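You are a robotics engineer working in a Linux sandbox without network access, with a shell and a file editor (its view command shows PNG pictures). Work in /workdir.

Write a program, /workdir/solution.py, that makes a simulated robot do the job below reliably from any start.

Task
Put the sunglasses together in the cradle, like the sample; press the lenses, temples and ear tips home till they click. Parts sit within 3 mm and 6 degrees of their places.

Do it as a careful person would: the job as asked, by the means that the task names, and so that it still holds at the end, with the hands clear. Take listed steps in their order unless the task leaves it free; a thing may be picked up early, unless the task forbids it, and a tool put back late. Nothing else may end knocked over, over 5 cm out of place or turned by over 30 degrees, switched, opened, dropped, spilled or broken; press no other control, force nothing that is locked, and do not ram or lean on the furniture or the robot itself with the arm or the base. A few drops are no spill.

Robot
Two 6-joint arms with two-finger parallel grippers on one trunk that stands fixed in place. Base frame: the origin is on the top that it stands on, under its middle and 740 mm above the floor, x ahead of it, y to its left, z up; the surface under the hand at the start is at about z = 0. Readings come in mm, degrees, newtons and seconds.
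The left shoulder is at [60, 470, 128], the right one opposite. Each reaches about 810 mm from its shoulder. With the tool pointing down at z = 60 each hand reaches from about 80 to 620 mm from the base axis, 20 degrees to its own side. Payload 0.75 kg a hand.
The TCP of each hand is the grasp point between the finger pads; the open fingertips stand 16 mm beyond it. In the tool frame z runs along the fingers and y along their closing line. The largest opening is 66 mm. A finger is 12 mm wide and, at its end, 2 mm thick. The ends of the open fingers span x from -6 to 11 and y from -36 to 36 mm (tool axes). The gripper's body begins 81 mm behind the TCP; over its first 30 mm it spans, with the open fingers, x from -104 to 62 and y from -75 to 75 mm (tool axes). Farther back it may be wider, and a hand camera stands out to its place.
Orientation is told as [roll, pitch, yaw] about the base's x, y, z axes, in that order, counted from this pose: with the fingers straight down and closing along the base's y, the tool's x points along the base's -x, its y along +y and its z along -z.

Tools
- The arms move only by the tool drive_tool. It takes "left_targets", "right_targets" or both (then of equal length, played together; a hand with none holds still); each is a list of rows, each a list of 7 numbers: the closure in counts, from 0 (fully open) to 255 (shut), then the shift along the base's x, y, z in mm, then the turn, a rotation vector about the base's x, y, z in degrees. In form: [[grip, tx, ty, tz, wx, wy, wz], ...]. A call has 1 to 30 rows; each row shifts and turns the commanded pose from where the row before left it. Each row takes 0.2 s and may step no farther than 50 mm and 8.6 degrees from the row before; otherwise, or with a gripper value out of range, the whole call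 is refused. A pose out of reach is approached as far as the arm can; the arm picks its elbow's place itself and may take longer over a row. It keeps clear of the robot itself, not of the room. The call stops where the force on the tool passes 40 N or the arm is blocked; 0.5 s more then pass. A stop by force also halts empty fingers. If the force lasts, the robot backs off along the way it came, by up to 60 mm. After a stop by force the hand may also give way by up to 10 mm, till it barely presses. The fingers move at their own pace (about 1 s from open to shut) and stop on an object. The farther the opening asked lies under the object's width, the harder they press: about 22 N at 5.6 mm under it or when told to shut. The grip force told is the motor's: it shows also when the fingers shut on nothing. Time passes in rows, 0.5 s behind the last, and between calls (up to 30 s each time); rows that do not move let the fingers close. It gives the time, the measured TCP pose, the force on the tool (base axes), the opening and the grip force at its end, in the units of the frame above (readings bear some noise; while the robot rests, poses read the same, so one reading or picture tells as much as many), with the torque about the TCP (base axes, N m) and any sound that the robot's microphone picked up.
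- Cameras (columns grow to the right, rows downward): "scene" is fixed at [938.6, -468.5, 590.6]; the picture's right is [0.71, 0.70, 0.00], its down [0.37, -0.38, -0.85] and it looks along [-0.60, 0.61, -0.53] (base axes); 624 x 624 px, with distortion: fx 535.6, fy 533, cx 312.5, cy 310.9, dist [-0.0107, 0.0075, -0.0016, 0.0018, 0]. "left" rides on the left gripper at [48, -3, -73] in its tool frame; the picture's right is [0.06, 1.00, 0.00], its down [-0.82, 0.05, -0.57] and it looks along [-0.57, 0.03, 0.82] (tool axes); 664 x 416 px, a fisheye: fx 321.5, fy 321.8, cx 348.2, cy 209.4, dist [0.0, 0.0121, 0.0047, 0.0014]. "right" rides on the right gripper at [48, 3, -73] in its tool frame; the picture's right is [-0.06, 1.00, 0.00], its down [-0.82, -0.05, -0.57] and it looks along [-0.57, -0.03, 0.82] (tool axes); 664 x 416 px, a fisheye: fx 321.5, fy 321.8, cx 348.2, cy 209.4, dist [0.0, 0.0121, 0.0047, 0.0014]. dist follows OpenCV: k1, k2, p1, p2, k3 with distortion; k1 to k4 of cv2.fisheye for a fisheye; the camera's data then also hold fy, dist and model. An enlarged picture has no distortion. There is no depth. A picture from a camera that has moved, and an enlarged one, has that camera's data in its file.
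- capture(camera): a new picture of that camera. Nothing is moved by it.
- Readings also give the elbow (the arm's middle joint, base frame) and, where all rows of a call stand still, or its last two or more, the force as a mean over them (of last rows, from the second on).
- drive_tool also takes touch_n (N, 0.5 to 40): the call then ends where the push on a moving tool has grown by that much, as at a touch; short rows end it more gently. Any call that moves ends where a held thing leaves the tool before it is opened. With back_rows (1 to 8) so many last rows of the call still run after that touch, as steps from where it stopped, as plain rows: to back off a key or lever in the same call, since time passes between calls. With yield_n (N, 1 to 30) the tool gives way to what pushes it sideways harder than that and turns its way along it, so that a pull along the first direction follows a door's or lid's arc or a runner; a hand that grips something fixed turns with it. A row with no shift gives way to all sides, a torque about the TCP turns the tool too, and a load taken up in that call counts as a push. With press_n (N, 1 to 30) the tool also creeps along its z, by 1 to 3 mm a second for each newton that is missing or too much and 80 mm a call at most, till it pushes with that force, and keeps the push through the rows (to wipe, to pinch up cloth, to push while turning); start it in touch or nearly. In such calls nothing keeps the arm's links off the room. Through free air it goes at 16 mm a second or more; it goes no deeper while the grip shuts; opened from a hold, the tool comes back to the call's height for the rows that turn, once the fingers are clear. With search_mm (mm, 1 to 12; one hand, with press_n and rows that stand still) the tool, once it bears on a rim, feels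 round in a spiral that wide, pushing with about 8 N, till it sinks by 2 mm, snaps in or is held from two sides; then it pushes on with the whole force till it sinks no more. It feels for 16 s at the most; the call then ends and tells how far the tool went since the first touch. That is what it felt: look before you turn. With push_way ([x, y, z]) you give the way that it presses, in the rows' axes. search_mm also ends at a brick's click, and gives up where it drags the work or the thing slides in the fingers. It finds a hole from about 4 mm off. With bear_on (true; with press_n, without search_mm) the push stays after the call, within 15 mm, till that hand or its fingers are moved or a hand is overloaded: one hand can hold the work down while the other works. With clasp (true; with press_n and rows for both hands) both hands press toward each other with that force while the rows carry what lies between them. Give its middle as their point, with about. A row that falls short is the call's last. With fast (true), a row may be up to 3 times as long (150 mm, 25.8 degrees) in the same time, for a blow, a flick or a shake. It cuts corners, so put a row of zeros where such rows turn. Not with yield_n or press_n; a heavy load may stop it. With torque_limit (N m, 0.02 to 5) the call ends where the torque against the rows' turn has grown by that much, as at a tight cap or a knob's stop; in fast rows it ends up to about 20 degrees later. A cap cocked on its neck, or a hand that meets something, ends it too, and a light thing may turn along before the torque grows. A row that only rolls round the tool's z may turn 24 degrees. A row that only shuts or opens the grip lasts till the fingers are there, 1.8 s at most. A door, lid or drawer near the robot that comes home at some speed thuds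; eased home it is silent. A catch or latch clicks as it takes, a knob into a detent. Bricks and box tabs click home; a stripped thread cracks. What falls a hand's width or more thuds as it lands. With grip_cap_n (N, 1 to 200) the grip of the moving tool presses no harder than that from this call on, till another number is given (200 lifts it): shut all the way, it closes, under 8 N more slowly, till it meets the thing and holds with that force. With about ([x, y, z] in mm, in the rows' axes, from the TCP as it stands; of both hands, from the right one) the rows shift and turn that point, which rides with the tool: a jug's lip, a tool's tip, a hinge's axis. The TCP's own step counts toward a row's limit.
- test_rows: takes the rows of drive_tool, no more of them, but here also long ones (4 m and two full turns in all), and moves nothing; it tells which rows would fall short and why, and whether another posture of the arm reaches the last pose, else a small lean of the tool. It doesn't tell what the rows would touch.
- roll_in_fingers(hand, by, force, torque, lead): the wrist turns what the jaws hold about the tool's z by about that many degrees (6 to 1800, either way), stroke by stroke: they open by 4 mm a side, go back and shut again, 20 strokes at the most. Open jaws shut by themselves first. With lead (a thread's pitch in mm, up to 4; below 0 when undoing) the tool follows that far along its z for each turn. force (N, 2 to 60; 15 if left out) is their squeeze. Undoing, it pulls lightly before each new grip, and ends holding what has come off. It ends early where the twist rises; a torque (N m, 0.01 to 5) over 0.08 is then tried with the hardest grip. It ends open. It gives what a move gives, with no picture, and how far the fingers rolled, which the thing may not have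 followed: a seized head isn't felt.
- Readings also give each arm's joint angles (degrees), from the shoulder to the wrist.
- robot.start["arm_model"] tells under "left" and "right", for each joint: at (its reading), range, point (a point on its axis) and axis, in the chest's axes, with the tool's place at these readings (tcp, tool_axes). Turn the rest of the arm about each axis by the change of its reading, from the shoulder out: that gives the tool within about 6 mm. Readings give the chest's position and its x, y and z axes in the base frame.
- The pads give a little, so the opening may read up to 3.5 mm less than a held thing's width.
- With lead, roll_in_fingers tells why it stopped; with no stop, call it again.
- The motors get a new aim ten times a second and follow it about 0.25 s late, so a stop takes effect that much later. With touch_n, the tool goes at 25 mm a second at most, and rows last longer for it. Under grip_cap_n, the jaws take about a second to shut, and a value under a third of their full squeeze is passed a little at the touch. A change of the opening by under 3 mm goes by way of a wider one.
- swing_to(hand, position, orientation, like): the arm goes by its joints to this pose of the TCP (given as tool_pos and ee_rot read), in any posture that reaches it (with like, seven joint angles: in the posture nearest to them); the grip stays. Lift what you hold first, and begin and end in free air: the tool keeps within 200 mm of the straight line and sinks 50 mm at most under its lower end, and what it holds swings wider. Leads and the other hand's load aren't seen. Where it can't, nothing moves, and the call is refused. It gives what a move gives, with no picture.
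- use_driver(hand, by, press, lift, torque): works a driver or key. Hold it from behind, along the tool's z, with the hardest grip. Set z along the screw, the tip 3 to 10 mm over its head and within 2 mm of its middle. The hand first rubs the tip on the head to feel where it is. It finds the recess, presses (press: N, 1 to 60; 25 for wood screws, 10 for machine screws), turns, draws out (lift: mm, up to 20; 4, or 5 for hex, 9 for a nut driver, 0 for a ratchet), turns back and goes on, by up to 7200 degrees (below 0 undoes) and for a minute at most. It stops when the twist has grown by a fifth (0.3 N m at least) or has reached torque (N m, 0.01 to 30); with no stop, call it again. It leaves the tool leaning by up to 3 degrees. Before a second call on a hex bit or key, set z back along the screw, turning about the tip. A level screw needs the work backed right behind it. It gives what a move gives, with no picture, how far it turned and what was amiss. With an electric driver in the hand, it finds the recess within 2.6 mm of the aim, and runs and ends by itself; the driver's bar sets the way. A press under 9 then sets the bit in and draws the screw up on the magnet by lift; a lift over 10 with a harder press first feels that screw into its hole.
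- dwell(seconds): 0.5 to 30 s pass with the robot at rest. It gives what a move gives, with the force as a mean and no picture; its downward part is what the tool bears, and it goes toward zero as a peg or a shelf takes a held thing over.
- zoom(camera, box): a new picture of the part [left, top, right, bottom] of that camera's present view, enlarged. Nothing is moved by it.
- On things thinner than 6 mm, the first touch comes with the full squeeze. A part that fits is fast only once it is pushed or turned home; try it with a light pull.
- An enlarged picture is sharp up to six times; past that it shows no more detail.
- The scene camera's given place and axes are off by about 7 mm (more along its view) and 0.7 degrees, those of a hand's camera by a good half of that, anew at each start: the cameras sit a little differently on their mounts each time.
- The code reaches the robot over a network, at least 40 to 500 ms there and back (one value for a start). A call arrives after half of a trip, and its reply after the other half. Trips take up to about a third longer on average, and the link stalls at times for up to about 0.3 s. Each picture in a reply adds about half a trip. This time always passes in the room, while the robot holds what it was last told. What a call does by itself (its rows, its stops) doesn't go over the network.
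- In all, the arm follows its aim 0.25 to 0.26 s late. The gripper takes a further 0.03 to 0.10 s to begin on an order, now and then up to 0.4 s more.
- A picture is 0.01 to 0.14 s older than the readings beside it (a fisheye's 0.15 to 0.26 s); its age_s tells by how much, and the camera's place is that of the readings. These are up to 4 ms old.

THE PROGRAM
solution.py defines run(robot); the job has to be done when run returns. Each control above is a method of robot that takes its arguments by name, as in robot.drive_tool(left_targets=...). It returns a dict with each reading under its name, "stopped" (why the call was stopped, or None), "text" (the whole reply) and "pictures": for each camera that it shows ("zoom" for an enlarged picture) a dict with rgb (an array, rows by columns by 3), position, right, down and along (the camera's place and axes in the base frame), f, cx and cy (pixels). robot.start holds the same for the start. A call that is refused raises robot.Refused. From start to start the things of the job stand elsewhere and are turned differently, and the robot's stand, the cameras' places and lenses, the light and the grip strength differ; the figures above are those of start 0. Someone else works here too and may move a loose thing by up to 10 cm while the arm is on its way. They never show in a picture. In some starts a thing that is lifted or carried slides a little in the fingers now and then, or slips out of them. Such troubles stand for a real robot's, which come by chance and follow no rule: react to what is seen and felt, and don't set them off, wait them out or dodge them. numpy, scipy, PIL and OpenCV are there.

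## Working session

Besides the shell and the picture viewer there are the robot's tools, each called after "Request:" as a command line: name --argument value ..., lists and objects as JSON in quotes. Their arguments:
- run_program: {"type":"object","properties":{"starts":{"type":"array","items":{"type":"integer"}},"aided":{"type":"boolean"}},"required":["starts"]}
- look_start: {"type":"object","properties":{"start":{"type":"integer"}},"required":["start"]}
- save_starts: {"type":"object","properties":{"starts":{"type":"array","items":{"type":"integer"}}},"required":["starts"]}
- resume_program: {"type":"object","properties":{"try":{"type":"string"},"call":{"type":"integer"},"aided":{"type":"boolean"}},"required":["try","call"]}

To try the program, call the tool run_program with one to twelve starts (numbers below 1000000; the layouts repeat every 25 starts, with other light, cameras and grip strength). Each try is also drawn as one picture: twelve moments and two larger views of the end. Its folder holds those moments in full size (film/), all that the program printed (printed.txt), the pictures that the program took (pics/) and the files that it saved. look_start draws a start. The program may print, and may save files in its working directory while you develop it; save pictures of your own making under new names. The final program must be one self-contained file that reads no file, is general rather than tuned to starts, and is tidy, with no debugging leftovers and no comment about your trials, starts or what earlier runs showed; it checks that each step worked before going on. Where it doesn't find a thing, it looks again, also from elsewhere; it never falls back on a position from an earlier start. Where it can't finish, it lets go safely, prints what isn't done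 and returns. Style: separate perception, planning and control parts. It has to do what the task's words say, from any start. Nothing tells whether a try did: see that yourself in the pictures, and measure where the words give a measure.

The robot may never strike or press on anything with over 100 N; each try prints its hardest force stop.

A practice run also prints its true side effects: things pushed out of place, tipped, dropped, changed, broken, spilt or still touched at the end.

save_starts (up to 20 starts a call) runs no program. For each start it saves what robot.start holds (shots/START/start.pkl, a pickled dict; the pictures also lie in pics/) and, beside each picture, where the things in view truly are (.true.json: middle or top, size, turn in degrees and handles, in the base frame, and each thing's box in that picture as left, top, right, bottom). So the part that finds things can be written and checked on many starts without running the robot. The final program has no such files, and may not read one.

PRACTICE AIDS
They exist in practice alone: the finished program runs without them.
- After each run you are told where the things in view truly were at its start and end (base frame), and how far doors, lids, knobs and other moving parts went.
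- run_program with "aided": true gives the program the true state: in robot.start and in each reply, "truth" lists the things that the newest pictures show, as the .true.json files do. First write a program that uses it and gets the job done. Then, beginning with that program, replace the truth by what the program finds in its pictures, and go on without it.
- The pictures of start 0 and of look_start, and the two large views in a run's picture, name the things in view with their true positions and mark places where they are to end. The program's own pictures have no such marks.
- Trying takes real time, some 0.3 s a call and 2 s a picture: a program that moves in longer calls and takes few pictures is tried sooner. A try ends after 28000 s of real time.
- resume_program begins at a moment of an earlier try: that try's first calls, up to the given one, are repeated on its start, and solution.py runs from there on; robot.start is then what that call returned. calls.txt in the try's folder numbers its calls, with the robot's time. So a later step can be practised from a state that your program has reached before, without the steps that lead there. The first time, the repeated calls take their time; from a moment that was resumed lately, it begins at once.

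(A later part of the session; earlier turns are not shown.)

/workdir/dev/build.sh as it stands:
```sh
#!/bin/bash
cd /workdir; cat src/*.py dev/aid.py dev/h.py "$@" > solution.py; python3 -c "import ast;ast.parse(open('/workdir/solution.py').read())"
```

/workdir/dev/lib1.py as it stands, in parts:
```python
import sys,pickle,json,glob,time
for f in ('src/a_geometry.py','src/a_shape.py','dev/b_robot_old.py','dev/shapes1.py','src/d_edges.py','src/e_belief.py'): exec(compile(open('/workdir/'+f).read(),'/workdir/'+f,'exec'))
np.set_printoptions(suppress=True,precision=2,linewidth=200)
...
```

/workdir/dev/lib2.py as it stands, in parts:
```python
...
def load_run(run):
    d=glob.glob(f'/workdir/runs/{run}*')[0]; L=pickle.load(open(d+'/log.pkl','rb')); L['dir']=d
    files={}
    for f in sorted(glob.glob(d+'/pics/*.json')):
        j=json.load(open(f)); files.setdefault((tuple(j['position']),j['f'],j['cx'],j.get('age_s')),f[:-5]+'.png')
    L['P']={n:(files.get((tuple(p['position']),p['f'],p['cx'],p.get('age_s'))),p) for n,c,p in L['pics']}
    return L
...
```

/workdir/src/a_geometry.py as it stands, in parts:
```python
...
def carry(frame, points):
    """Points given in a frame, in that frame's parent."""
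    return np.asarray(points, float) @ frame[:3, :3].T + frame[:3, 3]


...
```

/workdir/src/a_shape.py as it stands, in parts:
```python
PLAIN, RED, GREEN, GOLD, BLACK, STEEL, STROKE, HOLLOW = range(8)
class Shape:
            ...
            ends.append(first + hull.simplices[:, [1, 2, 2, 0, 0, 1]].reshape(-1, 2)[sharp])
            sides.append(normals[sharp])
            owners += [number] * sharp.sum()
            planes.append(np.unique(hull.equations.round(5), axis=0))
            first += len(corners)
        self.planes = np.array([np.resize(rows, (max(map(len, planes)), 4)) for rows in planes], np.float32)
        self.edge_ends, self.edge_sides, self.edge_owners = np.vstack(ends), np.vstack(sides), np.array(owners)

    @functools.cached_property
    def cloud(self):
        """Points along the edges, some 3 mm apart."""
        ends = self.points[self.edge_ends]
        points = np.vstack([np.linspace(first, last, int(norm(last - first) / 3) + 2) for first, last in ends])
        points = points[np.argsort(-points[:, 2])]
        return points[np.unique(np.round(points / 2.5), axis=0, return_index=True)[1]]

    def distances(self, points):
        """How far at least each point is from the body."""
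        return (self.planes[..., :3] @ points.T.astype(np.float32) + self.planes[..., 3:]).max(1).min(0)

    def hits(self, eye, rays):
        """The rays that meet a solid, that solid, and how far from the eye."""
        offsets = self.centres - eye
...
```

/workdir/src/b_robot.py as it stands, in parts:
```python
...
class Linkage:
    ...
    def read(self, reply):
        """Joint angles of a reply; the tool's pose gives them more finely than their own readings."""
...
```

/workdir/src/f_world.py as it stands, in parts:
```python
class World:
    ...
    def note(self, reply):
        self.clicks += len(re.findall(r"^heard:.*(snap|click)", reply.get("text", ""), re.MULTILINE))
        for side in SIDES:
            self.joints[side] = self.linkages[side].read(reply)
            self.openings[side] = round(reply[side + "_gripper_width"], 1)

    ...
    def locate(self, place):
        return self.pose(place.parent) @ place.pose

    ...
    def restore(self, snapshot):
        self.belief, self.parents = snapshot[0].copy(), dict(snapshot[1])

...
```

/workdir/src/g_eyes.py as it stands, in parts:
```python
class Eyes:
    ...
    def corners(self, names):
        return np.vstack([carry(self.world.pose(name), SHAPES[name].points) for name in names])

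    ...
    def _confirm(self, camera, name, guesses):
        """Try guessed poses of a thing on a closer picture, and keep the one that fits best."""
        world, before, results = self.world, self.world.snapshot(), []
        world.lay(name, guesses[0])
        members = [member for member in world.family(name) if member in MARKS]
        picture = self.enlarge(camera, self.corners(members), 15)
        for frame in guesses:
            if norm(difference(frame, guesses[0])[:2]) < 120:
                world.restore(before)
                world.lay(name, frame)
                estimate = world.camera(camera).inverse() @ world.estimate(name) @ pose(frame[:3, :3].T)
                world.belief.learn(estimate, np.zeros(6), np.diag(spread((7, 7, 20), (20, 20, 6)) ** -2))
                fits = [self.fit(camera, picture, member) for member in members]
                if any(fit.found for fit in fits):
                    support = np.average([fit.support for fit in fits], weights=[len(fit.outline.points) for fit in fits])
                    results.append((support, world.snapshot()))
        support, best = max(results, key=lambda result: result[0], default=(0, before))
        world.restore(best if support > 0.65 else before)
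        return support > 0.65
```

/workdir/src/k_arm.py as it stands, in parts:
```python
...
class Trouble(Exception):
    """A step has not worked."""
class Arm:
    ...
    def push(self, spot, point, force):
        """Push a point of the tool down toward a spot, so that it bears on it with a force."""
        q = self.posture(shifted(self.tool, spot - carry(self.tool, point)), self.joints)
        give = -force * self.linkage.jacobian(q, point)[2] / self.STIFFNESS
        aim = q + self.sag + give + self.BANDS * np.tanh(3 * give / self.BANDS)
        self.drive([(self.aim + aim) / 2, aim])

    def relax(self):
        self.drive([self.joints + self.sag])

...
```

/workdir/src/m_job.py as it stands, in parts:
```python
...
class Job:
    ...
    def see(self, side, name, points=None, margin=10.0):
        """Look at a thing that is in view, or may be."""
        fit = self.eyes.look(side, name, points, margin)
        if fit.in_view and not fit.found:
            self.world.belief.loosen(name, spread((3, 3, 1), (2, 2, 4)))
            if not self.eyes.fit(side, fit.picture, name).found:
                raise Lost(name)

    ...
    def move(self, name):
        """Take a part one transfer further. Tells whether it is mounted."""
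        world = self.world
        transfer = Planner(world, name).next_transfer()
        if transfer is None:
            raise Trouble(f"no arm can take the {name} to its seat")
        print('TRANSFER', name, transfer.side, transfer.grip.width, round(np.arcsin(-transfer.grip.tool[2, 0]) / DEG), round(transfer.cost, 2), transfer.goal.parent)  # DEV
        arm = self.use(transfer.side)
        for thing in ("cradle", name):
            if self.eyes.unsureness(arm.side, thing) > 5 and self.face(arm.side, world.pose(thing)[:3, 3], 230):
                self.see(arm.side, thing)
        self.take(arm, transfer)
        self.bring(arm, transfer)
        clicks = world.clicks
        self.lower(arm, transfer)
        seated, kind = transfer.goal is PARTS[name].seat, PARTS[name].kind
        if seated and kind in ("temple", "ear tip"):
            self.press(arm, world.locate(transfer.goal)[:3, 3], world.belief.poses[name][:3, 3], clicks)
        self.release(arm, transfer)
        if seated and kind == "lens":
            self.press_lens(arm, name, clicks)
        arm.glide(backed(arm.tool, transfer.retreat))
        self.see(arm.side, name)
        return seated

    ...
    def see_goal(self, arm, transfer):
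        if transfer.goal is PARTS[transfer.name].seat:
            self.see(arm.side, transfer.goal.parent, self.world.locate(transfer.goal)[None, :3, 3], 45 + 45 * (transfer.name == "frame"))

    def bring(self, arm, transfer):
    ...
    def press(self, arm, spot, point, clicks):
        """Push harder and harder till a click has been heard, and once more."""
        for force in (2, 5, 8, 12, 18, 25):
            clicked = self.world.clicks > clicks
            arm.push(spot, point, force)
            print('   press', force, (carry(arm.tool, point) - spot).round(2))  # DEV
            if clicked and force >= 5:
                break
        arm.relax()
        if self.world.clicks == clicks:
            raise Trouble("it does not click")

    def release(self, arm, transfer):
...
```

```bash
cd /workdir; cat src/d_edges.py src/d_search.py dev/h.py dev/aid.py dev/lib2.py
```

```text
# ======================================================================================
# Perception: fitting a shape's outline to a picture.
# ======================================================================================

class Picture:
    """A camera picture with its lens model."""

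    def __init__(self, data):
        self.rgb = np.ascontiguousarray(data["rgb"], np.float32)
        self.focal = np.array([data["f"], data.get("fy", data["f"])], float)
        self.centre = np.array([data["cx"], data["cy"]], float)
        self.model = data.get("model", "pinhole")
        self.dist = np.array(data.get("dist", np.zeros(5)), float)
        self.told_pose = pose(Rotation.from_matrix(np.c_[data["right"], data["down"], data["along"]]).as_matrix(),
                              data["position"])
        self.size = np.array(self.rgb.shape[1::-1])

    def project(self, points):
        """Pixels of points in the camera's frame."""
        flat = points[..., :2] / np.maximum(points[..., 2:], 1e-3)
        square = (flat ** 2).sum(-1, keepdims=True)
        k = self.dist
        if self.model == "fisheye":
            radius = np.sqrt(square) + 1e-9
            angle = np.arctan(radius)
            flat = flat * angle / radius * np.polyval([k[3], k[2], k[1], k[0], 1], angle ** 2)
        elif self.model == "radial":
            skew = np.array([k[3], k[2]])
            flat = flat * (np.polyval([k[4], k[1], k[0], 1], square) + 2 * (flat @ skew)[..., None]) + square * skew
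        return flat * self.focal + self.centre

    def holds(self, pixels, margin=0):
        return ((pixels >= margin) & (pixels <= self.size - 1 - margin)).all(-1)

    def colours(self, pixels):
        return cv2.remap(self.rgb, pixels.astype(np.float32), None, cv2.INTER_LINEAR, borderMode=cv2.BORDER_REPLICATE)


def strength_of(colour, rgb):
    """A level that is higher on a colour than round it, in any light."""
    red, green, blue = np.moveaxis(np.log(rgb + 12), -1, 0)
    redness = red + 0.6 * blue - 1.6 * green
    return np.select([colour == RED, colour == GOLD, colour == GREEN], [redness, -redness, -redness - 0.3 * red],
                     -np.maximum(red, np.maximum(green, blue)))


class Outline:
    """Points on the outline of one of the (shape, pose in the camera) pairs, where a picture should show it."""

    def __init__(self, picture, placed, spacing=5.0):
        shape, where = placed[0]
        ends = carry(where, shape.points)[shape.edge_ends]
        sides = shape.edge_sides @ where[:3, :3].T
        facing = -np.einsum("esc,ec->es", sides, unit(ends.mean(1)))
        # At a grazing angle a glossy face mirrors the room and loses its colour.
        glossy = shape.colours[shape.edge_owners] == RED
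        contour = (facing.max(1) > 0.42 * glossy) & (facing.min(1) <= 0.15 * glossy)
        contour &= shape.colours[shape.edge_owners] != PLAIN
        lengths = np.linalg.norm(unit(ends[:, 1]) - unit(ends[:, 0]), axis=1) * picture.focal[0] * contour
        marks = np.arange(spacing / 2, lengths.sum() - 1e-6, spacing)
        edge = np.searchsorted(np.cumsum(lengths), marks)
        share = ((np.cumsum(lengths)[edge] - marks) / lengths[edge])[:, None]
        points = ends[edge, 0] * (1 - share) + ends[edge, 1] * share
        inside = (points[:, 2] > 10) & picture.holds(picture.project(points), 6)
        edge, share, points = edge[inside], share[inside], points[inside]

        along = unit(ends[edge, 1] - ends[edge, 0])
        outward = unit(np.cross(along, points))
        flip = np.sign((outward * sides[edge].sum(1)).sum(1))[:, None]
        owner, depth = shape.edge_owners[edge], np.linalg.norm(points, axis=1)
        rays = unit(unit(points) + np.array([-2, 0.5, 4])[:, None, None] * outward * flip / picture.focal[0])
        nearest, colour = self._first_hits(placed, rays.reshape(-1, 3), np.tile(owner, 3))
        nearest, colour = nearest.reshape(3, -1), colour.reshape(3, -1)
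        alike = (colour == shape.colours[owner]) | ((colour == HOLLOW) & (shape.colours[owner] == RED))
        free = nearest > depth * (1 - 15 / picture.focal[0]) - 0.5
        keep = (free[0] | alike[0]) & free[1:].all(0) & ~alike[1:].any(0)
        self.points = carry(inverse(where), points[keep])
        self.tangents = (along * flip)[keep] @ where[:3, :3]
        self.colours = shape.colours[owner[keep]]
        self.ends, self.share = shape.edge_ends[edge[keep]], share[keep]  # DEV

    @staticmethod
    def _first_hits(placed, rays, owners):
        nearest, colours = np.full(len(rays), np.inf), np.full(len(rays), PLAIN)
        for number, (shape, where) in enumerate(placed):
            ray, solid, depth = shape.hits(inverse(where)[:3, 3], rays @ where[:3, :3])
            depth = np.where((solid == owners[ray]) & (number == 0), np.nan, depth)
            np.fmin.at(nearest, ray, depth)
            first = depth == nearest[ray]
            colours[ray[first]] = shape.colours[solid[first]]
        return nearest, colours

    def seen(self, picture, where):
        """The points' pixels, their outward normals, and how far each of the six motions moves them along these."""
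        points = carry(where, self.points)
        pixels = picture.project(points)
        slopes = (picture.project(points + 0.01 * where[:3, :3].T[:, None]) - pixels) / 0.01
        normals = unit(np.einsum("anp,na->np", slopes, self.tangents)[:, ::-1] * (1, -1))
        shifts = np.einsum("anp,np->na", slopes, normals)
        return pixels, normals, np.c_[shifts, np.cross(self.points, shifts)]


def find_edges(picture, spots, normals, colours, reach):
    """How far along each normal the picture shows an edge of that colour, and whether it shows one."""
    span = int(np.ceil(reach.max())) + 6
    steps = np.arange(-span, span + 1)
    track = spots[:, None] + steps[None, :, None] * normals[:, None]
    aside = (normals[:, ::-1] * [1, -1])[:, None]
    rgb = sum(picture.colours(track + aside * step) for step in (-1.3, 0, 1.3)) / 3
    kind = colours[:, None]
    level = strength_of(kind, rgb)
    step_height = cv2.filter2D(level, -1, np.array([[0.2, 0.4, 0.4, 0, -0.4, -0.4, -0.2]]))
    stroke_depth = np.minimum(level - np.roll(level, 4, 1), level - np.roll(level, -4, 1))
    strength = np.where(kind == STROKE, 1.5 * stroke_depth, np.where(kind == STEEL, np.abs(step_height), step_height))
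    peak = (strength >= np.roll(strength, 1, 1)) & (strength >= np.roll(strength, -1, 1))
    near = steps / (reach[:, None] + 1)
    score = np.tanh(strength / 0.45) * (1 - 0.5 * near ** 2) * (np.abs(near) <= 1) * peak
    best, rows = score.argmax(1).clip(5, 2 * span - 5), np.arange(len(spots))
    found = (score[rows, best] > 0) & (strength[rows, best] > 0.16)

    window = rgb[rows[:, None], best[:, None] + np.arange(-5, 6)]
    contrast = window[:, 1:3].mean(1) - window[:, 8:10].mean(1)
    slope = np.maximum(np.einsum("nsc,nc->ns", window[:, 1:-2] - window[:, 2:-1], contrast), 0)
    slope = np.maximum(slope - 0.25 * slope.max(1, keepdims=True), 0)
    fine = slope @ np.arange(-3.5, 4) / (slope.sum(1) + 1e-9)
    grey = window.mean(2)
    dip = np.maximum(np.minimum(grey[:, :1], grey[:, -1:]) - grey, 0) ** 2
    fine = np.where(colours == STROKE, dip @ np.arange(-5, 6) / (dip.sum(1) + 1e-9), fine)
    return steps[best] + fine, found


def likely_shifts(picture, spots, normals, colours, reach, count=3):
    """The shifts of a whole outline, up to reach pixels, that best lay it on edges of its colours."""
    scale = max(1.0, reach / 40)
    span = int(reach / scale) + 1
    score = np.zeros((2 * span + 1,) * 2, np.float32)
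    for colour in set(colours) - {STEEL}:
        rgb = cv2.erode(picture.rgb, np.ones((int(scale) | 1,) * 2)) if colour == STROKE else picture.rgb
        small = cv2.resize(rgb, None, fx=1 / scale, fy=1 / scale, interpolation=cv2.INTER_AREA)
        level = cv2.GaussianBlur(strength_of(np.array(colour), small), (0, 0), 0.9)
        level = np.pad(level, span + 1, mode="edge")
        down, right = np.gradient(level)
        bends = np.gradient(down)[0], *np.gradient(right)
        for (x, y), (nx, ny) in zip(((spots[colours == colour] + 0.5) / scale).astype(int) + 1, normals[colours == colour]):
            window = np.s_[y:y + 2 * span + 1, x:x + 2 * span + 1]
            if colour == STROKE:
                fall = -4 * (ny * ny * bends[0][window] + 2 * nx * ny * bends[1][window] + nx * nx * bends[2][window])
            else:
                fall = -nx * right[window] - ny * down[window] - np.abs(ny * right[window] - nx * down[window])
            score += np.clip(fall / 0.12, 0, 1)
    steps = np.stack(np.meshgrid(*[np.arange(-span, span + 1)] * 2), -1)
    score *= 1 - 0.2 * (steps ** 2).sum(-1) / span ** 2
    peaks = (score == cv2.dilate(score, np.ones((7, 7)))) & (score >= 0.6 * score.max())
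    return steps[peaks][np.argsort(-score[peaks])[:count]] * scale


class Fit:
    """A shape's pose in the camera as a picture shows it, found from a guess and that guess's covariance."""

    EDGE_NOISE, LEAST_SUPPORT = 1.5, 0.5

    def __init__(self, picture, placed, covariance):
        self.picture, self.covariance = picture, covariance
        (self.shape, self.guess), self.others = placed[0], placed[1:]
        self.twist, self.information, self.support = np.zeros(6), np.zeros((6, 6)), 0.0
        self.outline = outline = Outline(picture, placed)
        self.in_view = len(outline.points) >= 12
        if not self.in_view:
            return
        pixels, normals, slopes = outline.seen(picture, self.guess)
        centre = outline.points.mean(0)
        spot = picture.project(carry(self.guess, centre))
        drift = np.array([picture.project(carry(nudged(self.guess, step), centre)) - spot for step in 1e-4 * np.eye(6)]).T / 1e-4
        scatter = drift @ covariance @ drift.T
        reach = min(3 * np.sqrt(np.linalg.eigvalsh(scatter)[-1]), 280)
        gain = covariance @ drift.T @ np.linalg.inv(scatter + np.eye(2) * (2 + reach / 60) ** 2)
        for shift in likely_shifts(picture, pixels, normals, outline.colours, reach + 4):
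            twist, information, support = self._settle(outline, gain @ shift, covariance - gain @ drift @ covariance)
            if support >= self.support:
                self.twist, self.information, self.support = twist, information, support
            if support > 0.8:
                break

    @property
    def found(self):
        return self.in_view and self.support >= self.LEAST_SUPPORT

    def polish(self, others):
        """Fit again, with the outline of the pose found among the other things' new poses."""
        self.outline = Outline(self.picture, [(self.shape, nudged(self.guess, self.twist))] + others)
        self.in_view = len(self.outline.points) >= 12
        if self.in_view:
            doubt = np.linalg.inv(np.linalg.inv(self.covariance) + self.information / 50)
            self.twist, self.information, self.support = self._settle(self.outline, self.twist, doubt)

    def travel(self):
        """How far, in mm, the outline was seen to lie from the guess."""
        slopes = self.outline.seen(self.picture, self.guess)[2]
        return np.abs(slopes @ self.twist / np.linalg.norm(slopes[:, :3], axis=1)).max()

    def _settle(self, outline, twist, doubt):
        prior = np.linalg.inv(self.covariance)
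        pixels, normals, slopes = outline.seen(self.picture, nudged(self.guess, twist))
        reach = np.minimum(2.5 * np.sqrt(((slopes @ doubt) * slopes).sum(1)), 50) + 4
        while True:
            offsets, found = find_edges(self.picture, pixels, normals, outline.colours, reach)
            edges = pixels + normals * offsets[:, None]
            for strictness in (1.2, 2, 2.5):
                misses = ((edges - pixels) * normals).sum(1)
                weights = found / (1 + (strictness * misses / reach) ** 2) ** 2 / (self.EDGE_NOISE * reach / 3) ** 2
                information = slopes.T @ (slopes * weights[:, None])
                twist = twist + np.linalg.solve(information + prior, slopes.T @ (weights * misses) - prior @ twist)
                pixels, normals, slopes = outline.seen(self.picture, nudged(self.guess, twist))
            if reach.max() <= 3:
                slack = 0.8 + 0.15 * np.linalg.norm(slopes[:, :3], axis=1)
                agree = found & (np.abs(((edges - pixels) * normals).sum(1)) < slack)
                return twist, information, agree.sum() / max(self.picture.holds(pixels, 3).sum(), 0.6 * len(agree))
            reach = np.maximum(reach * 0.65, 3)


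class TableView:
    """A wide picture laid out as seen from above, in which to look for things by their marks."""

    CORNER, CELL, ROWS, COLUMNS, BORDER = np.array([-330, -600]), 3.0, 320, 400, 36

    def __init__(self, picture, eye, free):
        self.picture, self.eye, self.layers = picture, eye, {}
        rgb = cv2.GaussianBlur(picture.rgb, (0, 0), 0.7)
        level, redness = np.log(rgb[..., 1] + 12), strength_of(np.array(RED), rgb)
        ground = cv2.morphologyEx(level, cv2.MORPH_CLOSE, np.ones((int(60 * picture.focal[0] / eye[2, 3]) | 1,) * 2))
        dim = np.clip((ground - level - 0.4) / 0.4, 0, 1)
        reddish = np.clip((redness - np.median(redness) - 0.1) / 0.2, 0, 1) * (ground - level > 0.15)
        clear = (1 - np.maximum(dim, reddish)) * (level > np.percentile(level, 70) - 1)
        self.maps = cv2.dilate(np.dstack([reddish, dim * (1 - reddish), clear]) * free[..., None], np.ones((3, 3)))

    def layer(self, level):
        """The maps for points at one height, made tolerant by a few mm."""
        if level not in self.layers:
            cells = np.dstack(np.broadcast_arrays(*np.indices((self.ROWS, self.COLUMNS)), level))
            points = cells * self.CELL + np.r_[self.CORNER, 0]
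            pixels = self.picture.project(carry(inverse(self.eye), points)).astype(np.float32)
            maps = cv2.remap(self.maps, pixels, None, cv2.INTER_LINEAR)
            for share in (0.9, 0.7):
                maps = np.maximum(maps, share * cv2.dilate(maps, cv2.getStructuringElement(cv2.MORPH_CROSS, (3, 3))))
            self.layers[level] = [np.pad(maps[..., kind], self.BORDER) for kind in (REDDISH, DARK, CLEAR)]
        return self.layers[level]

    def candidates(self, marks, count=6):
        """Scores and poses on the table at which these marks match, the best first."""
        yaws, peaks = np.arange(0, 360, 6) * DEG, []
        for yaw in yaws:
            score = 1.0
            for kind, points in marks:
                cells = np.round(points @ turn(Z * yaw).T / self.CELL + (self.BORDER, self.BORDER, 0)).astype(int)
                score = score * sum(self.layer(z)[kind][x:x + self.ROWS, y:y + self.COLUMNS] for x, y, z in cells) / len(cells)
            for _ in range(3):
                spot = np.unravel_index(score.argmax(), score.shape)
                peaks.append((score[spot] ** (2 / len(marks)), flat_pose(*(self.CORNER + np.array(spot) * self.CELL), 0, yaw)))
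                cv2.circle(score, (int(spot[1]), int(spot[0])), 12, 0, -1)
        best = []
        for score, place in sorted(peaks, key=lambda peak: -peak[0]):
            if len(best) < count and all(norm(difference(place, other) / spread(25, 25)) > 1 for _, other in best):
                best.append((score, place))
        return best


# ---- dev harness
import pickle,os,time,traceback
np.set_printoptions(suppress=True,precision=2,linewidth=200)
class Proxy:
    def __init__(s,robot,n=0): s.r=robot; s.n=n; s.log=[]; s.start=robot.start; s.Refused=robot.Refused; s.pics=[]
    def __getattr__(s,k):
        f=getattr(s.r,k)
        def call(**a):
            try: r=f(**a)
            except s.Refused as e: print('REFUSED',k,e); raise
            s.n+=1; s.last=r
            s.log.append((s.n,k,a,{x:v for x,v in r.items() if x not in('pictures','text')}))
            for p in r.get('pictures',{}).values(): s.pics.append((s.n,a.get('camera'),{x:v for x,v in p.items() if x!='rgb'}))
            ex=[l for l in r['text'].split('\n') if l and not l.startswith(('t:','left_','right_','chest','left joints','right joints'))]
            if (ex or r.get('stopped')) and k not in('zoom','capture'): print(f'  [{s.n}] EXTRA',ex,r.get('stopped'))
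            return r
        return call
def state_of(w): return dict(poses=dict(w.belief.poses),slots=dict(w.belief.slots),cov=w.belief.covariance.copy(),parents=dict(w.parents),joints=dict(w.joints),openings=dict(w.openings))
def set_state(w,s):
    w.belief.poses,w.belief.slots,w.belief.covariance,w.parents,w.joints,w.openings=dict(s['poses']),dict(s['slots']),s['cov'].copy(),dict(s['parents']),dict(s['joints']),dict(s['openings'])
STUDIES=[]; NUDGES=[]
_fit=Eyes.fit; _confirm=Eyes._confirm; _search=Eyes.search; _mount=Job.mount; _nudge=Arm.nudge
def fit_(s,camera,picture,name):
    n=s.robot.pics[-1][0]; quiet=getattr(s,'quiet',None) is not None
    if not STUDIES or STUDIES[-1]['n']!=n: STUDIES.append(dict(n=n,camera=camera,names=[name],state=state_of(s.world))); s.im=bgr(picture)
    f=_fit(s,camera,picture,name)
    if f.found or not quiet: draw(s.im,picture,f.outline,nudged(f.guess,f.twist))
    cv2.putText(s.im,f'{n} {camera}',(4,s.im.shape[0]-6),0,.7,(0,255,255),2); cv2.imwrite(f'ov_{n:04d}.jpg',s.im)
    if quiet: s.quiet.append(f'{f.support:.2f}')
    else: print(f'  [{n}] {camera[0]} sees {name} {f.support:.2f}{"" if f.found else "!"} n{len(f.outline.points)} {fmt(f.twist)}',f'tr {f.travel():.2f}' if f.in_view else '')
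    return f
def confirm_(s,camera,name,guesses):
    s.quiet=[]; r=_confirm(s,camera,name,guesses); F=s.world.pose(name) if r else guesses[0]
    print(f'  [{s.robot.n}] {camera[0]} confirm {name} {r} score {s.guesses[0][0]:.2f}',' '.join(s.quiet),F[:3,3].round(),round(yaw_of(F)/DEG),round(tilt_of(F)/DEG)); s.quiet=None; return r
def search_(s,camera,names,least):
    STUDIES.append(dict(n=s.robot.n+2,camera=camera,names=list(names),state=state_of(s.world),search=True)); return _search(s,camera,names,least)
def save(j,name):
    print('CHECKPOINT',name,j.robot.n,'t',j.robot.log and [l[3]['t'] for l in j.robot.log if 't' in l[3]][-1])
    pickle.dump(dict(n=j.robot.n,start=j.robot.start,world=state_of(j.world),job={k:v for k,v in j.__dict__.items() if k in('mounted',)},arms={h:{k:v for k,v in a.__dict__.items() if k not in('robot','world','linkage')} for h,a in j.arms.items()}),open(f'ck_{j.robot.n}.pkl','wb'))
def mount_(j,name): save(j,name); return _mount(j,name)
def nudge_(a,way,point,may_touch=False):
    d=dict(n=a.robot.n+1,side=a.side,way=way,point=point,touch=may_touch,q0=a.joints,aim0=a.aim,sag=a.sag); _nudge(a,way,point,may_touch); NUDGES.append(dict(d,q1=a.joints,aim1=a.aim))
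Eyes.fit=fit_; Eyes._confirm=confirm_; Eyes.search=search_; Job.mount=mount_; Arm.nudge=nudge_
CK=None
def main(j): j.run()
def run(robot):
    t0=time.time()
    if CK:
        d=pickle.load(open(CK,'rb')); r=Proxy(robot,d['n']); r.start=d['start']; j=Job(r); set_state(j.world,d['world']); j.__dict__.update(d['job']); j.prepare=lambda:None
        for h,a in j.arms.items(): a.__dict__.update(d['arms'][h])
    else: r=Proxy(robot); j=Job(r)
    try: main(j)
    except Exception: print(traceback.format_exc())
    finally:
        print('END mounted',len(j.mounted),'calls',r.n,'real',round(time.time()-t0),'cpu',round(time.process_time()))
        pickle.dump(dict(log=r.log,pics=r.pics,studies=STUDIES,nudges=NUDGES,start=r.start),open('log.pkl','wb'))
def fmt(d): return f'{d[:3].round(2)} {(d[3:]/DEG).round(1)}'
def truth_poses(truth):
    out={}; T={t['name']:t for t in truth if 'size' in t}
    F=lambda t,z:flat_pose(*t['centre'][:2],z,t['yaw']*DEG)
    if 'frame cradle' in T: out['cradle']=F(T['frame cradle'],14)
    if 'mounted sample' in T: out['sample']=F(T['mounted sample'],30)
    if 'sunglasses frame' in T: t=T['sunglasses frame']; out['frame']=F(t,t['centre'][2]-6.5)@pose(None,[0,-1.2,0])
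    if 'left tinted lens' in T: out['lens tray']=F(T['left tinted lens'],0)@pose(None,[-44,44.3,0])
    if 'left temple' in T: out['temple tray']=F(T['left temple'],0)@pose(None,[39.3,-44.6,0])
    return out
def put_truth(world,truth):
    for n,F in truth_poses(truth).items():
        if n in world.parents: continue
        world.put(n,None,F,spread(2,(8,8,2)) if n=='frame' else spread((2,2,.1),(.05,.05,1)))
        for k,p in TRAY_PLACES.get(n,{}).items(): world.put(k,n,pose(None,p),spread((.4,.4,.1),(.2,.2,.5)))
def draw(im,pic,o,M,reach=4,mag=3):
    if len(o.points)==0: return im
    U,n,_=o.seen(pic,M); d,ok=find_edges(pic,U,n,o.colours,np.full(len(U),float(reach)))
    for u,t,k in zip(U.clip(-1e4,1e4),(U+n*d[:,None]*mag).clip(-1e4,1e4),ok):
        if k: cv2.line(im,tuple((u*8).astype(int)),tuple((t*8).astype(int)),(0,255,255),1,cv2.LINE_AA,3)
        cv2.circle(im,tuple((u*8).astype(int)),8,(255,255,0) if k else (255,0,255),-1,cv2.LINE_AA,3)
    return im
def bgr(pic): return np.ascontiguousarray(pic.rgb[:,:,::-1].astype(np.uint8))
import sys,pickle,json,glob,time,os
for f in sorted(glob.glob('/workdir/src/*.py')): exec(compile(open(f).read(),f,'exec'))
exec(open('/workdir/dev/aid.py').read())
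np.set_printoptions(suppress=True,precision=2,linewidth=200)
def sheet(ims,cols,sz,f='/tmp/m.jpg'):
    ims=[cv2.resize(i,(sz,int(sz*ims[0].shape[0]/ims[0].shape[1])),interpolation=cv2.INTER_AREA) for i in ims]
    while len(ims)%cols: ims.append(ims[0]*0)
    cv2.imwrite(f,np.vstack([np.hstack(ims[i:i+cols]) for i in range(0,len(ims),cols)]))
def moves(run,h,T0=None):
    L=pickle.load(open(f'/workdir/runs/{run}/log.pkl','rb')); K=Linkage(L['start'],h); T=T0; out=[]
    for n,k,a,r in L['log']:
        if k=='swing_to' and a['hand']==h: T=pose(Rotation.from_euler('xyz',a['orientation'],degrees=True).as_matrix()@TOOL_DOWN,a['position'])
        if k=='drive_tool' and h+'_targets' in a and T is not None:
            for row in a[h+'_targets']: T=pose(turn(np.array(row[4:])*DEG)@T[:3,:3],T[:3,3]+row[1:4])
        if h+'_tool_pos' in r and T is not None:
            q=K.read(r); out.append((n,k,a,K.solve(T,q),q,r,T))
    return K,out
def set_state(w,s):
    w.belief.poses,w.belief.slots,w.belief.covariance,w.parents,w.joints,w.openings=dict(s['poses']),{k:v for k,v in s['slots'].items() if k in s['poses']},s['cov'].copy(),dict(s['parents']),dict(s['joints']),dict(s['openings'])
def fmt(d): return f'{d[:3].round(2)} {(d[3:]/DEG).round(2)}'
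def load_run(run):
    d=glob.glob(f'/workdir/runs/{run}*')[0]; L=pickle.load(open(d+'/log.pkl','rb')); L['dir']=d
    files={}
    for f in sorted(glob.glob(d+'/pics/*.json')):
        j=json.load(open(f)); files.setdefault((tuple(j['position']),j['f'],j['cx'],j.get('age_s')),f[:-5]+'.png')
    L['P']={n:(files.get((tuple(p['position']),p['f'],p['cx'],p.get('age_s'))),p) for n,c,p in L['pics']}
    return L
def pic_of(L,n):
    f,p=L['P'][n]; return Picture(dict(p,rgb=cv2.imread(f)[:,:,::-1]))
```

```bash
cd /workdir; ls runs/017*/ | head -30; grep -v "settle" runs/017*/printed.txt | tail -90
```

```text
calls.txt
ck_107.pkl
ck_145.pkl
ck_182.pkl
ck_222.pkl
ck_256.pkl
ck_294.pkl
ck_69.pkl
film
film.png
log.pkl
ov_0007.jpg
ov_0010.jpg
ov_0014.jpg
ov_0017.jpg
ov_0023.jpg
ov_0025.jpg
ov_0027.jpg
ov_0032.jpg
ov_0037.jpg
ov_0042.jpg
ov_0044.jpg
ov_0072.jpg
ov_0075.jpg
ov_0079.jpg
ov_0083.jpg
ov_0090.jpg
ov_0093.jpg
ov_0095.jpg
ov_0098.jpg
  [121] r sees left lens 0.98 n195 [-0.31 -0.76  0.05] [ 0.4 -0.2 -0.6] tr 0.93
  [124] r sees left lens 0.98 n206 [ 0.09 -0.02  0.03] [-0.   0.1 -0. ] tr 0.11
  [126] r sees frame 0.82 n175 [0.36 0.69 0.41] [-0.   0.3  0.1] tr 0.79
  [129] r sees frame 0.90 n215 [ 0.15 -0.2   0.16] [-0.3 -0.3  0. ] tr 0.37
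   lower (0, 0) [0.08 0.17 1.13]
   press 2 [-0.53 -0.44  1.8 ]
  [138] EXTRA ['heard: snap'] None
   press 5 [-0.59 -0.97  0.3 ]
   press 8 [-0.59 -0.97  0.21]
  [145] r sees left lens 0.79 n228 [-0.13 -1.52  1.43] [-0.8 -0.   0.2] tr 1.77
CHECKPOINT right lens 145 t 145.9
TRANSFER right lens right 37.2 0 0.73 frame
  [149] r sees right lens 0.99 n189 [-0.14 -0.7   0.15] [-0.   0.1 -0.1] tr 0.73
  [153] r sees right lens 0.99 n258 [-0.27  0.16  0.13] [-0.   0.1 -0.1] tr 0.35
   width 35.4
  [159] r sees right lens 0.99 n193 [ 0.01 -0.06 -0.05] [0.2 0.1 0.1] tr 0.10
  [162] r sees right lens 0.96 n181 [ 0.07 -0.01  0.02] [-0.1  0.  -0. ] tr 0.08
  [164] r sees frame 0.88 n259 [ 0.05 -1.05  0.39] [ 0.4 -0.1 -0.4] tr 1.66
  [167] r sees frame 0.85 n321 [ 0.19 -0.27  0.09] [-0.  -0.  -0.1] tr 0.42
   lower (0, 0) [0.22 0.72 1.7 ]
  [175] EXTRA ['heard: snap'] None
   press 2 [-0.7   0.06  0.09]
   press 5 [-0.7   0.08 -0.03]
  [182] r sees right lens 0.81 n227 [-0.29  2.11  0.86] [-0.3  0.2  1.4] tr 2.56
CHECKPOINT left temple 182 t 183.6
TRANSFER left temple left 5.5 20 0.73 frame
  [187] l sees left temple 0.69 n183 [-0.14 -0.65  0.36] [ 0.   0.2 -0.3] tr 0.42
  [191] l sees left temple 0.86 n220 [ 0.35 -0.52  1.17] [-0.   0.1 -0. ] tr 1.19
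   width 5.3
  [198] l sees left temple 0.91 n220 [ 0.45 -0.2   0.61] [0.2 0.5 0.2] tr 1.31
  [201] l sees left temple 0.87 n226 [-0.   -0.29  0.24] [ 0.2 -0.   0.2] tr 0.23
  [203] l sees frame 0.89 n174 [-0.18 -0.18  0.61] [ 0.2 -0.1  0.1] tr 0.27
  [206] l sees frame 0.76 n207 [0.22 0.16 0.04] [ 0.1 -0.1 -0.1] tr 0.24
   lower (0, 0) [0.04 0.02 3.47]
  [216] EXTRA ['heard: snap'] None
   press 2 [-0.41  0.74  0.15]
   press 5 [-0.42  0.98 -0.05]
  [222] l sees left temple 0.78 n192 [-0.62 -1.1   0.29] [-0.1  0.2 -0.1] tr 0.64
CHECKPOINT right temple 222 t 229.3
TRANSFER right temple left 5.5 10 0.54 frame
  [225] l sees right temple 0.68 n151 [0.65 0.42 0.42] [-0.3 -0.2  0.4] tr 1.01
  [229] l sees right temple 0.85 n237 [ 0.47 -0.32  0.73] [-0.3 -0.1  0.4] tr 0.76
   width 5.5
  [235] l sees right temple 0.64 n222 [-0.83 -0.45  0.09] [-0.4 -1.2  0.2] tr 2.65
  [238] l sees right temple 0.77 n227 [-0.29 -0.32  0.07] [-0.   0.4  0.6] tr 0.27
  [240] l sees frame 0.88 n149 [ 0.61 -1.5   0.35] [-0.  -0.2 -0.2] tr 1.54
  [243] l sees frame 0.87 n126 [ 0.35 -0.03  0.03] [-0.1  0.   0.1] tr 0.35
   lower (0, 0) [ 0.23 -0.23  3.77]
  [250] EXTRA ['heard: snap'] None
   press 2 [-0.3   0.28 -0.64]
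   press 5 [-0.4   0.53 -0.64]
  [256] l sees right temple 0.62 n183 [ 0.12 -0.42  0.21] [-0.1  0.2 -0. ] tr 0.52
CHECKPOINT left ear tip 256 t 266.0
TRANSFER left ear tip left 10 24 0.72 left temple
  [260] l sees left ear tip 1.00 n150 [-0.26  1.22 -0.2 ] [ 0.4  0.  -0.1] tr 0.90
  [264] l sees left ear tip 1.00 n214 [-0.05  0.45 -0.23] [ 0.3  0.1 -0. ] tr 0.23
   width 9.0
  [270] l sees left ear tip 1.00 n91 [-0.57  0.32  0.21] [ 0.3 -0.3 -0.2] tr 0.77
  [273] l sees left ear tip 1.00 n95 [-0.   -0.04 -0.03] [-0.1  0.  -0. ] tr 0.04
  [275] l sees left temple 0.79 n92 [-0.03  0.74 -0.24] [ 0.  -0.1 -0.2] tr 0.53
  [278] l sees left temple 0.78 n93 [-0.04  0.09 -0.15] [ 0.1 -0.  -0.1] tr 0.18
   lower (0, 0) [-0.13 -0.91 11.1 ]
   lower (0, 0) [-0.36 -0.35  7.6 ]
   press 2 [ 0.77 -0.88  4.06]
  [288] EXTRA ['heard: snap'] None
   press 5 [ 0.17 -0.25 -0.22]
   press 8 [-0.2   1.35 -0.03]
  [290] EXTRA ['heard: pop'] None
  [291] EXTRA ['heard: snap'] None
  [294] l sees left ear tip 1.00 n195 [-0.4  -0.65  0.21] [ 0.2  0.4 -0.6] tr 0.69
CHECKPOINT right ear tip 294 t 304.9
TRANSFER right ear tip left 10 24 0.68 right temple
  [297] l sees right ear tip 0.99 n149 [-0.41  0.17 -0.33] [ 0.3  0.1 -0.1] tr 0.49
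  [301] l sees right ear tip 0.99 n203 [-0.22 -0.11  0.11] [0.2 0.1 0.1] tr 0.23
   width 9.0
  [307] l sees right ear tip 1.00 n117 [-0.46  0.18  0.02] [ 0.2 -0.3  0.2] tr 0.72
  [310] l sees right ear tip 1.00 n128 [ 0.01 -0.05 -0.  ] [ 0. -0.  0.] tr 0.04
  [312] l sees right temple 0.75 n102 [ 0.04  0.16 -0.2 ] [ 0.1 -0.   0.1] tr 0.07
  [315] l sees right temple 0.67 n120 [ 0.01  0.17 -0.12] [0.  0.1 0.1] tr 0.12
   lower (0, 0) [ 0.4  -1.08 11.86]
   lower (0, 0) [ 0.39 -1.49 10.45]
   lower (0, 0) [ 0.41 -1.39 10.25]
   press 2 [ 0.62 -2.06  4.14]
  [321] EXTRA ['heard: snap'] None
   press 5 [ 0.1  -0.33 -0.36]
   press 8 [ 0.01  0.31 -0.46]
  [323] EXTRA ['heard: pop'] None
  [324] EXTRA ['heard: snap'] None
  [327] l sees right ear tip 1.00 n191 [-0.2  -0.6  -0.38] [-0.1  0.1 -0.5] tr 0.73
END mounted 7 calls 328 real 525 cpu 13
```

```bash
cd /workdir; cat > /tmp/q1.py <<'E'
exec(open('/workdir/dev/lib2.py').read())
L=load_run('017')
for n,k,a,r in L['log']:
    if (283<=n<=292 or 317<=n<=325 or 214<=n<=220) and 'left_tool_pos' in r:
        rows=np.array(a.get('left_targets',[[0]*7]))
        print(n,k,rows[:,1:].sum(0).round(2),rows[-1,0],r['left_tool_pos'],r['left_ee_rot'],r['left_ft_force'],r['left_ft_torque'],r['left_gripper_width'])
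E
python3 /tmp/q1.py
```

```text
214 drive_tool [-0.07  0.17 -0.49 -0.   -0.   -0.  ] 255.0 [346.3, -29.8, 66.7] [-3.4, -20.4, -70.3] [4.1, -5.8, 1.2] [0.07, 0.04, -0.08] 5.3
215 drive_tool [  1.62   1.34 -12.81  -0.    -0.    -0.  ] 255.0 [346.5, -29.9, 60.9] [-3.2, -20.9, -70.2] [1.9, -2.8, 2.2] [0.11, 0.02, 0.07] 5.3
216 drive_tool [ -0.83   2.17 -10.2    1.02   0.32  -0.05] 255.0 [346.1, -29.2, 57.6] [-3.3, -20.8, -70.2] [-2.0, 5.6, 3.1] [-0.17, -0.11, -0.01] 5.3
217 drive_tool [-1.21  2.91 -6.97  1.15  0.47 -0.2 ] 255.0 [346.1, -29.1, 57.4] [-3.2, -20.6, -70.4] [-3.7, 4.3, 6.7] [-0.23, -0.13, 0.11] 5.3
218 drive_tool [ 2.55 -6.09 18.22 -2.34 -1.    0.11] 255.0 [345.9, -28.9, 58.0] [-3.2, -20.5, -70.4] [-3.2, 6.2, -0.8] [0.0, 0.05, -0.04] 5.3
219 drive_tool [0. 0. 0. 0. 0. 0.] 168.0 [346.6, -30.8, 58.7] [-3.2, -21.0, -70.3] [2.2, -3.2, 0.6] [0.13, -0.01, 0.0] 22.3
220 drive_tool [-6.15 29.17 87.67 -1.08 -0.56  0.25] 168.0 [338.3, -3.2, 132.9] [-3.3, -20.5, -70.8] [0.0, 0.1, -4.2] [-0.04, -0.07, -0.02] 22.3
283 drive_tool [-0.54 -0.24  0.15  0.   -0.   -0.  ] 255.0 [340.3, -29.0, 153.2] [-2.4, -23.8, -56.2] [-1.8, 6.1, -3.0] [-0.07, -0.02, -0.06] 9.0
284 drive_tool [ 1.44 -0.09 -1.64  0.    0.    0.  ] 255.0 [340.4, -29.2, 153.4] [-2.4, -23.9, -56.2] [-1.1, 0.4, -1.0] [0.1, 0.1, -0.06] 9.0
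285 drive_tool [ -0.98   2.21 -11.41   0.    -0.     0.  ] 255.0 [340.8, -30.0, 145.2] [-2.5, -24.4, -56.2] [4.1, -6.3, 3.3] [0.06, 0.09, -0.01] 9.0
286 drive_tool [-0.33 -0.27 -2.88  0.    0.    0.  ] 255.0 [340.6, -29.4, 141.7] [-2.5, -24.4, -56.2] [3.8, -7.5, 3.7] [0.06, 0.06, 0.01] 9.0
287 drive_tool [  0.86   2.33 -14.8    1.     0.38  -0.01] 255.0 [341.6, -29.7, 138.1] [-2.3, -24.9, -56.3] [2.7, -4.7, 8.6] [0.01, 0.05, 0.0] 9.0
288 drive_tool [-1.37  2.6  -7.45  0.76  0.08 -0.07] 255.0 [341.0, -29.0, 133.8] [-2.2, -25.0, -56.3] [2.5, -5.6, 11.4] [0.02, 0.04, -0.01] 9.0
289 drive_tool [-1.14  2.24 -6.21  0.99  0.48 -0.07] 255.0 [340.6, -27.5, 134.0] [-2.0, -24.8, -56.5] [0.9, -1.0, 11.1] [-0.26, -0.13, -0.03] 9.0
290 drive_tool [ 3.36 -6.12 25.26 -3.31 -1.89  0.01] 255.0 [340.8, -27.3, 134.1] [-1.9, -24.8, -56.6] [1.0, -1.6, 0.2] [-0.13, -0.01, 0.0] 9.0
291 drive_tool [0. 0. 0. 0. 0. 0.] 151.0 [340.6, -27.6, 134.2] [-2.0, -24.9, -56.5] [2.9, -5.7, 0.7] [0.1, -0.01, -0.02] 26.9
292 drive_tool [-19.57  24.32  71.17  -0.91  -0.39  -0.63] 151.0 [322.6, -3.2, 196.3] [-2.0, -24.9, -56.8] [1.2, -0.5, -4.1] [-0.08, -0.06, 0.01] 26.9
317 drive_tool [ -1.52   2.41 -11.66  -0.     0.    -0.  ] 255.0 [217.4, -70.1, 146.3] [-2.0, -23.3, -70.7] [1.2, -2.5, 3.7] [0.05, 0.04, -0.01] 9.0
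318 drive_tool [ 2.7   0.41 -2.25 -0.    0.    0.  ] 255.0 [217.4, -70.4, 144.9] [-2.0, -23.5, -70.7] [0.8, -4.2, 5.4] [0.09, 0.03, 0.07] 9.0
319 drive_tool [ 0.91 -3.29  0.99 -0.   -0.   -0.  ] 255.0 [217.4, -70.4, 144.7] [-1.9, -23.3, -70.7] [-4.2, 8.3, 0.3] [-0.08, -0.04, 0.07] 9.0
320 drive_tool [ -1.68   4.78 -14.79   0.89   0.1   -0.01] 255.0 [217.7, -70.8, 138.6] [-2.0, -23.7, -70.6] [1.2, -3.1, 8.9] [0.04, 0.02, 0.04] 9.0
321 drive_tool [-0.52  2.78 -7.15  0.75  0.17 -0.01] 255.0 [217.2, -69.2, 134.1] [-1.9, -23.4, -70.7] [0.2, -2.2, 7.8] [-0.11, 0.0, 0.0] 9.0
322 drive_tool [-0.62  2.18 -5.89  1.3   0.26 -0.11] 255.0 [217.1, -68.7, 134.0] [-1.8, -23.2, -70.7] [-0.8, 2.4, 7.8] [-0.26, -0.03, 0.01] 9.0
323 drive_tool [ 1.78 -7.69 23.95 -3.51 -0.85  0.1 ] 255.0 [217.0, -68.1, 134.1] [-1.9, -23.0, -70.7] [-1.7, 5.2, -1.1] [0.02, -0.04, 0.04] 9.0
324 drive_tool [0. 0. 0. 0. 0. 0.] 151.0 [216.6, -68.3, 134.3] [-2.0, -23.0, -70.6] [-2.4, 4.9, -1.8] [0.02, 0.01, 0.07] 26.9
325 drive_tool [-12.51  26.67  72.41  -0.75  -0.05  -0.64] 151.0 [207.5, -44.1, 195.7] [-2.0, -22.6, -70.9] [0.9, -0.6, -3.1] [-0.06, 0.01, -0.01] 26.9
```

```bash
cd /workdir; python3 - <<'E'
import re
def sub(f,a,b):
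    s=open(f).read(); assert s.count(a)==1,(f,a,s.count(a)); open(f,'w').write(s.replace(a,b))
sub('src/g_eyes.py','''        world.restore(best if support > 0.65 else before)
        return support > 0.65
''','''        sure = support > (0.45 if name == "sample" else 0.65)
        world.restore(best if sure else before)
        return sure
''')
sub('src/g_eyes.py','''SHAPES[name].points) for name in names])''','''SHAPES[name].coloured) for name in names])''')
sub('src/a_shape.py','''    @functools.cached_property
    def cloud''','''    @functools.cached_property
    def coloured(self):
        """The corners of those solids that pictures are searched for."""
        return np.vstack([corners for corners, colour in self.solids if colour != PLAIN])

    @functools.cached_property
    def cloud''')
sub('src/f_world.py','''        self.clicks += len(re.findall(r"^heard:.*(snap|click)", reply.get("text", ""), re.MULTILINE))
''','''        for sounds in re.findall(r"^heard:.*", reply.get("text", ""), re.MULTILINE):
            self.clicks += sounds.count("snap") + sounds.count("click") - sounds.count("pop")
''')
sub('src/m_job.py','''            self.see(arm.side, transfer.goal.parent, self.world.locate(transfer.goal)[None, :3, 3], 45 + 45 * (transfer.name == "frame"))
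''','''            near = (None, 5) if transfer.name == "frame" else (self.world.locate(transfer.goal)[None, :3, 3], 45)
            self.see(arm.side, transfer.goal.parent, *near)
''')
sub('src/m_job.py','''        """Push harder and harder till a click has been heard, and once more."""
        for force in (2, 5, 8, 12, 18, 25):
            clicked = self.world.clicks > clicks
            arm.push(spot, point, force)
            print('   press', force, (carry(arm.tool, point) - spot).round(2))  # DEV
            if clicked and force >= 5:
                break
''','''        """Push harder and harder till a click has been heard."""
        for force in (2, 5, 8, 12, 18, 25):
            arm.push(spot, point, force)
            print('   press', force, (carry(arm.tool, point) - spot).round(2))  # DEV
            if self.world.clicks > clicks:
                break
''')
sub('src/m_job.py','''        arm.relax()
        if self.world.clicks == clicks:
            raise Trouble("it does not click")
''','''        clicked = self.world.clicks > clicks
        arm.relax()
        if not clicked:
            raise Trouble("it does not click")
''')
sub('src/m_job.py','''        self.see(arm.side, name)
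        return seated''','''        self.see(arm.side, "frame" if seated and kind == "lens" else name)
        return seated''')
E
cat > dev/sub.py <<'E'
def sub(f,a,b):
    f='/workdir/'+f; s=open(f).read(); assert s.count(a)==1,(f,a,s.count(a)); open(f,'w').write(s.replace(a,b))
E
dev/build.sh
```

```text
(no output)
```

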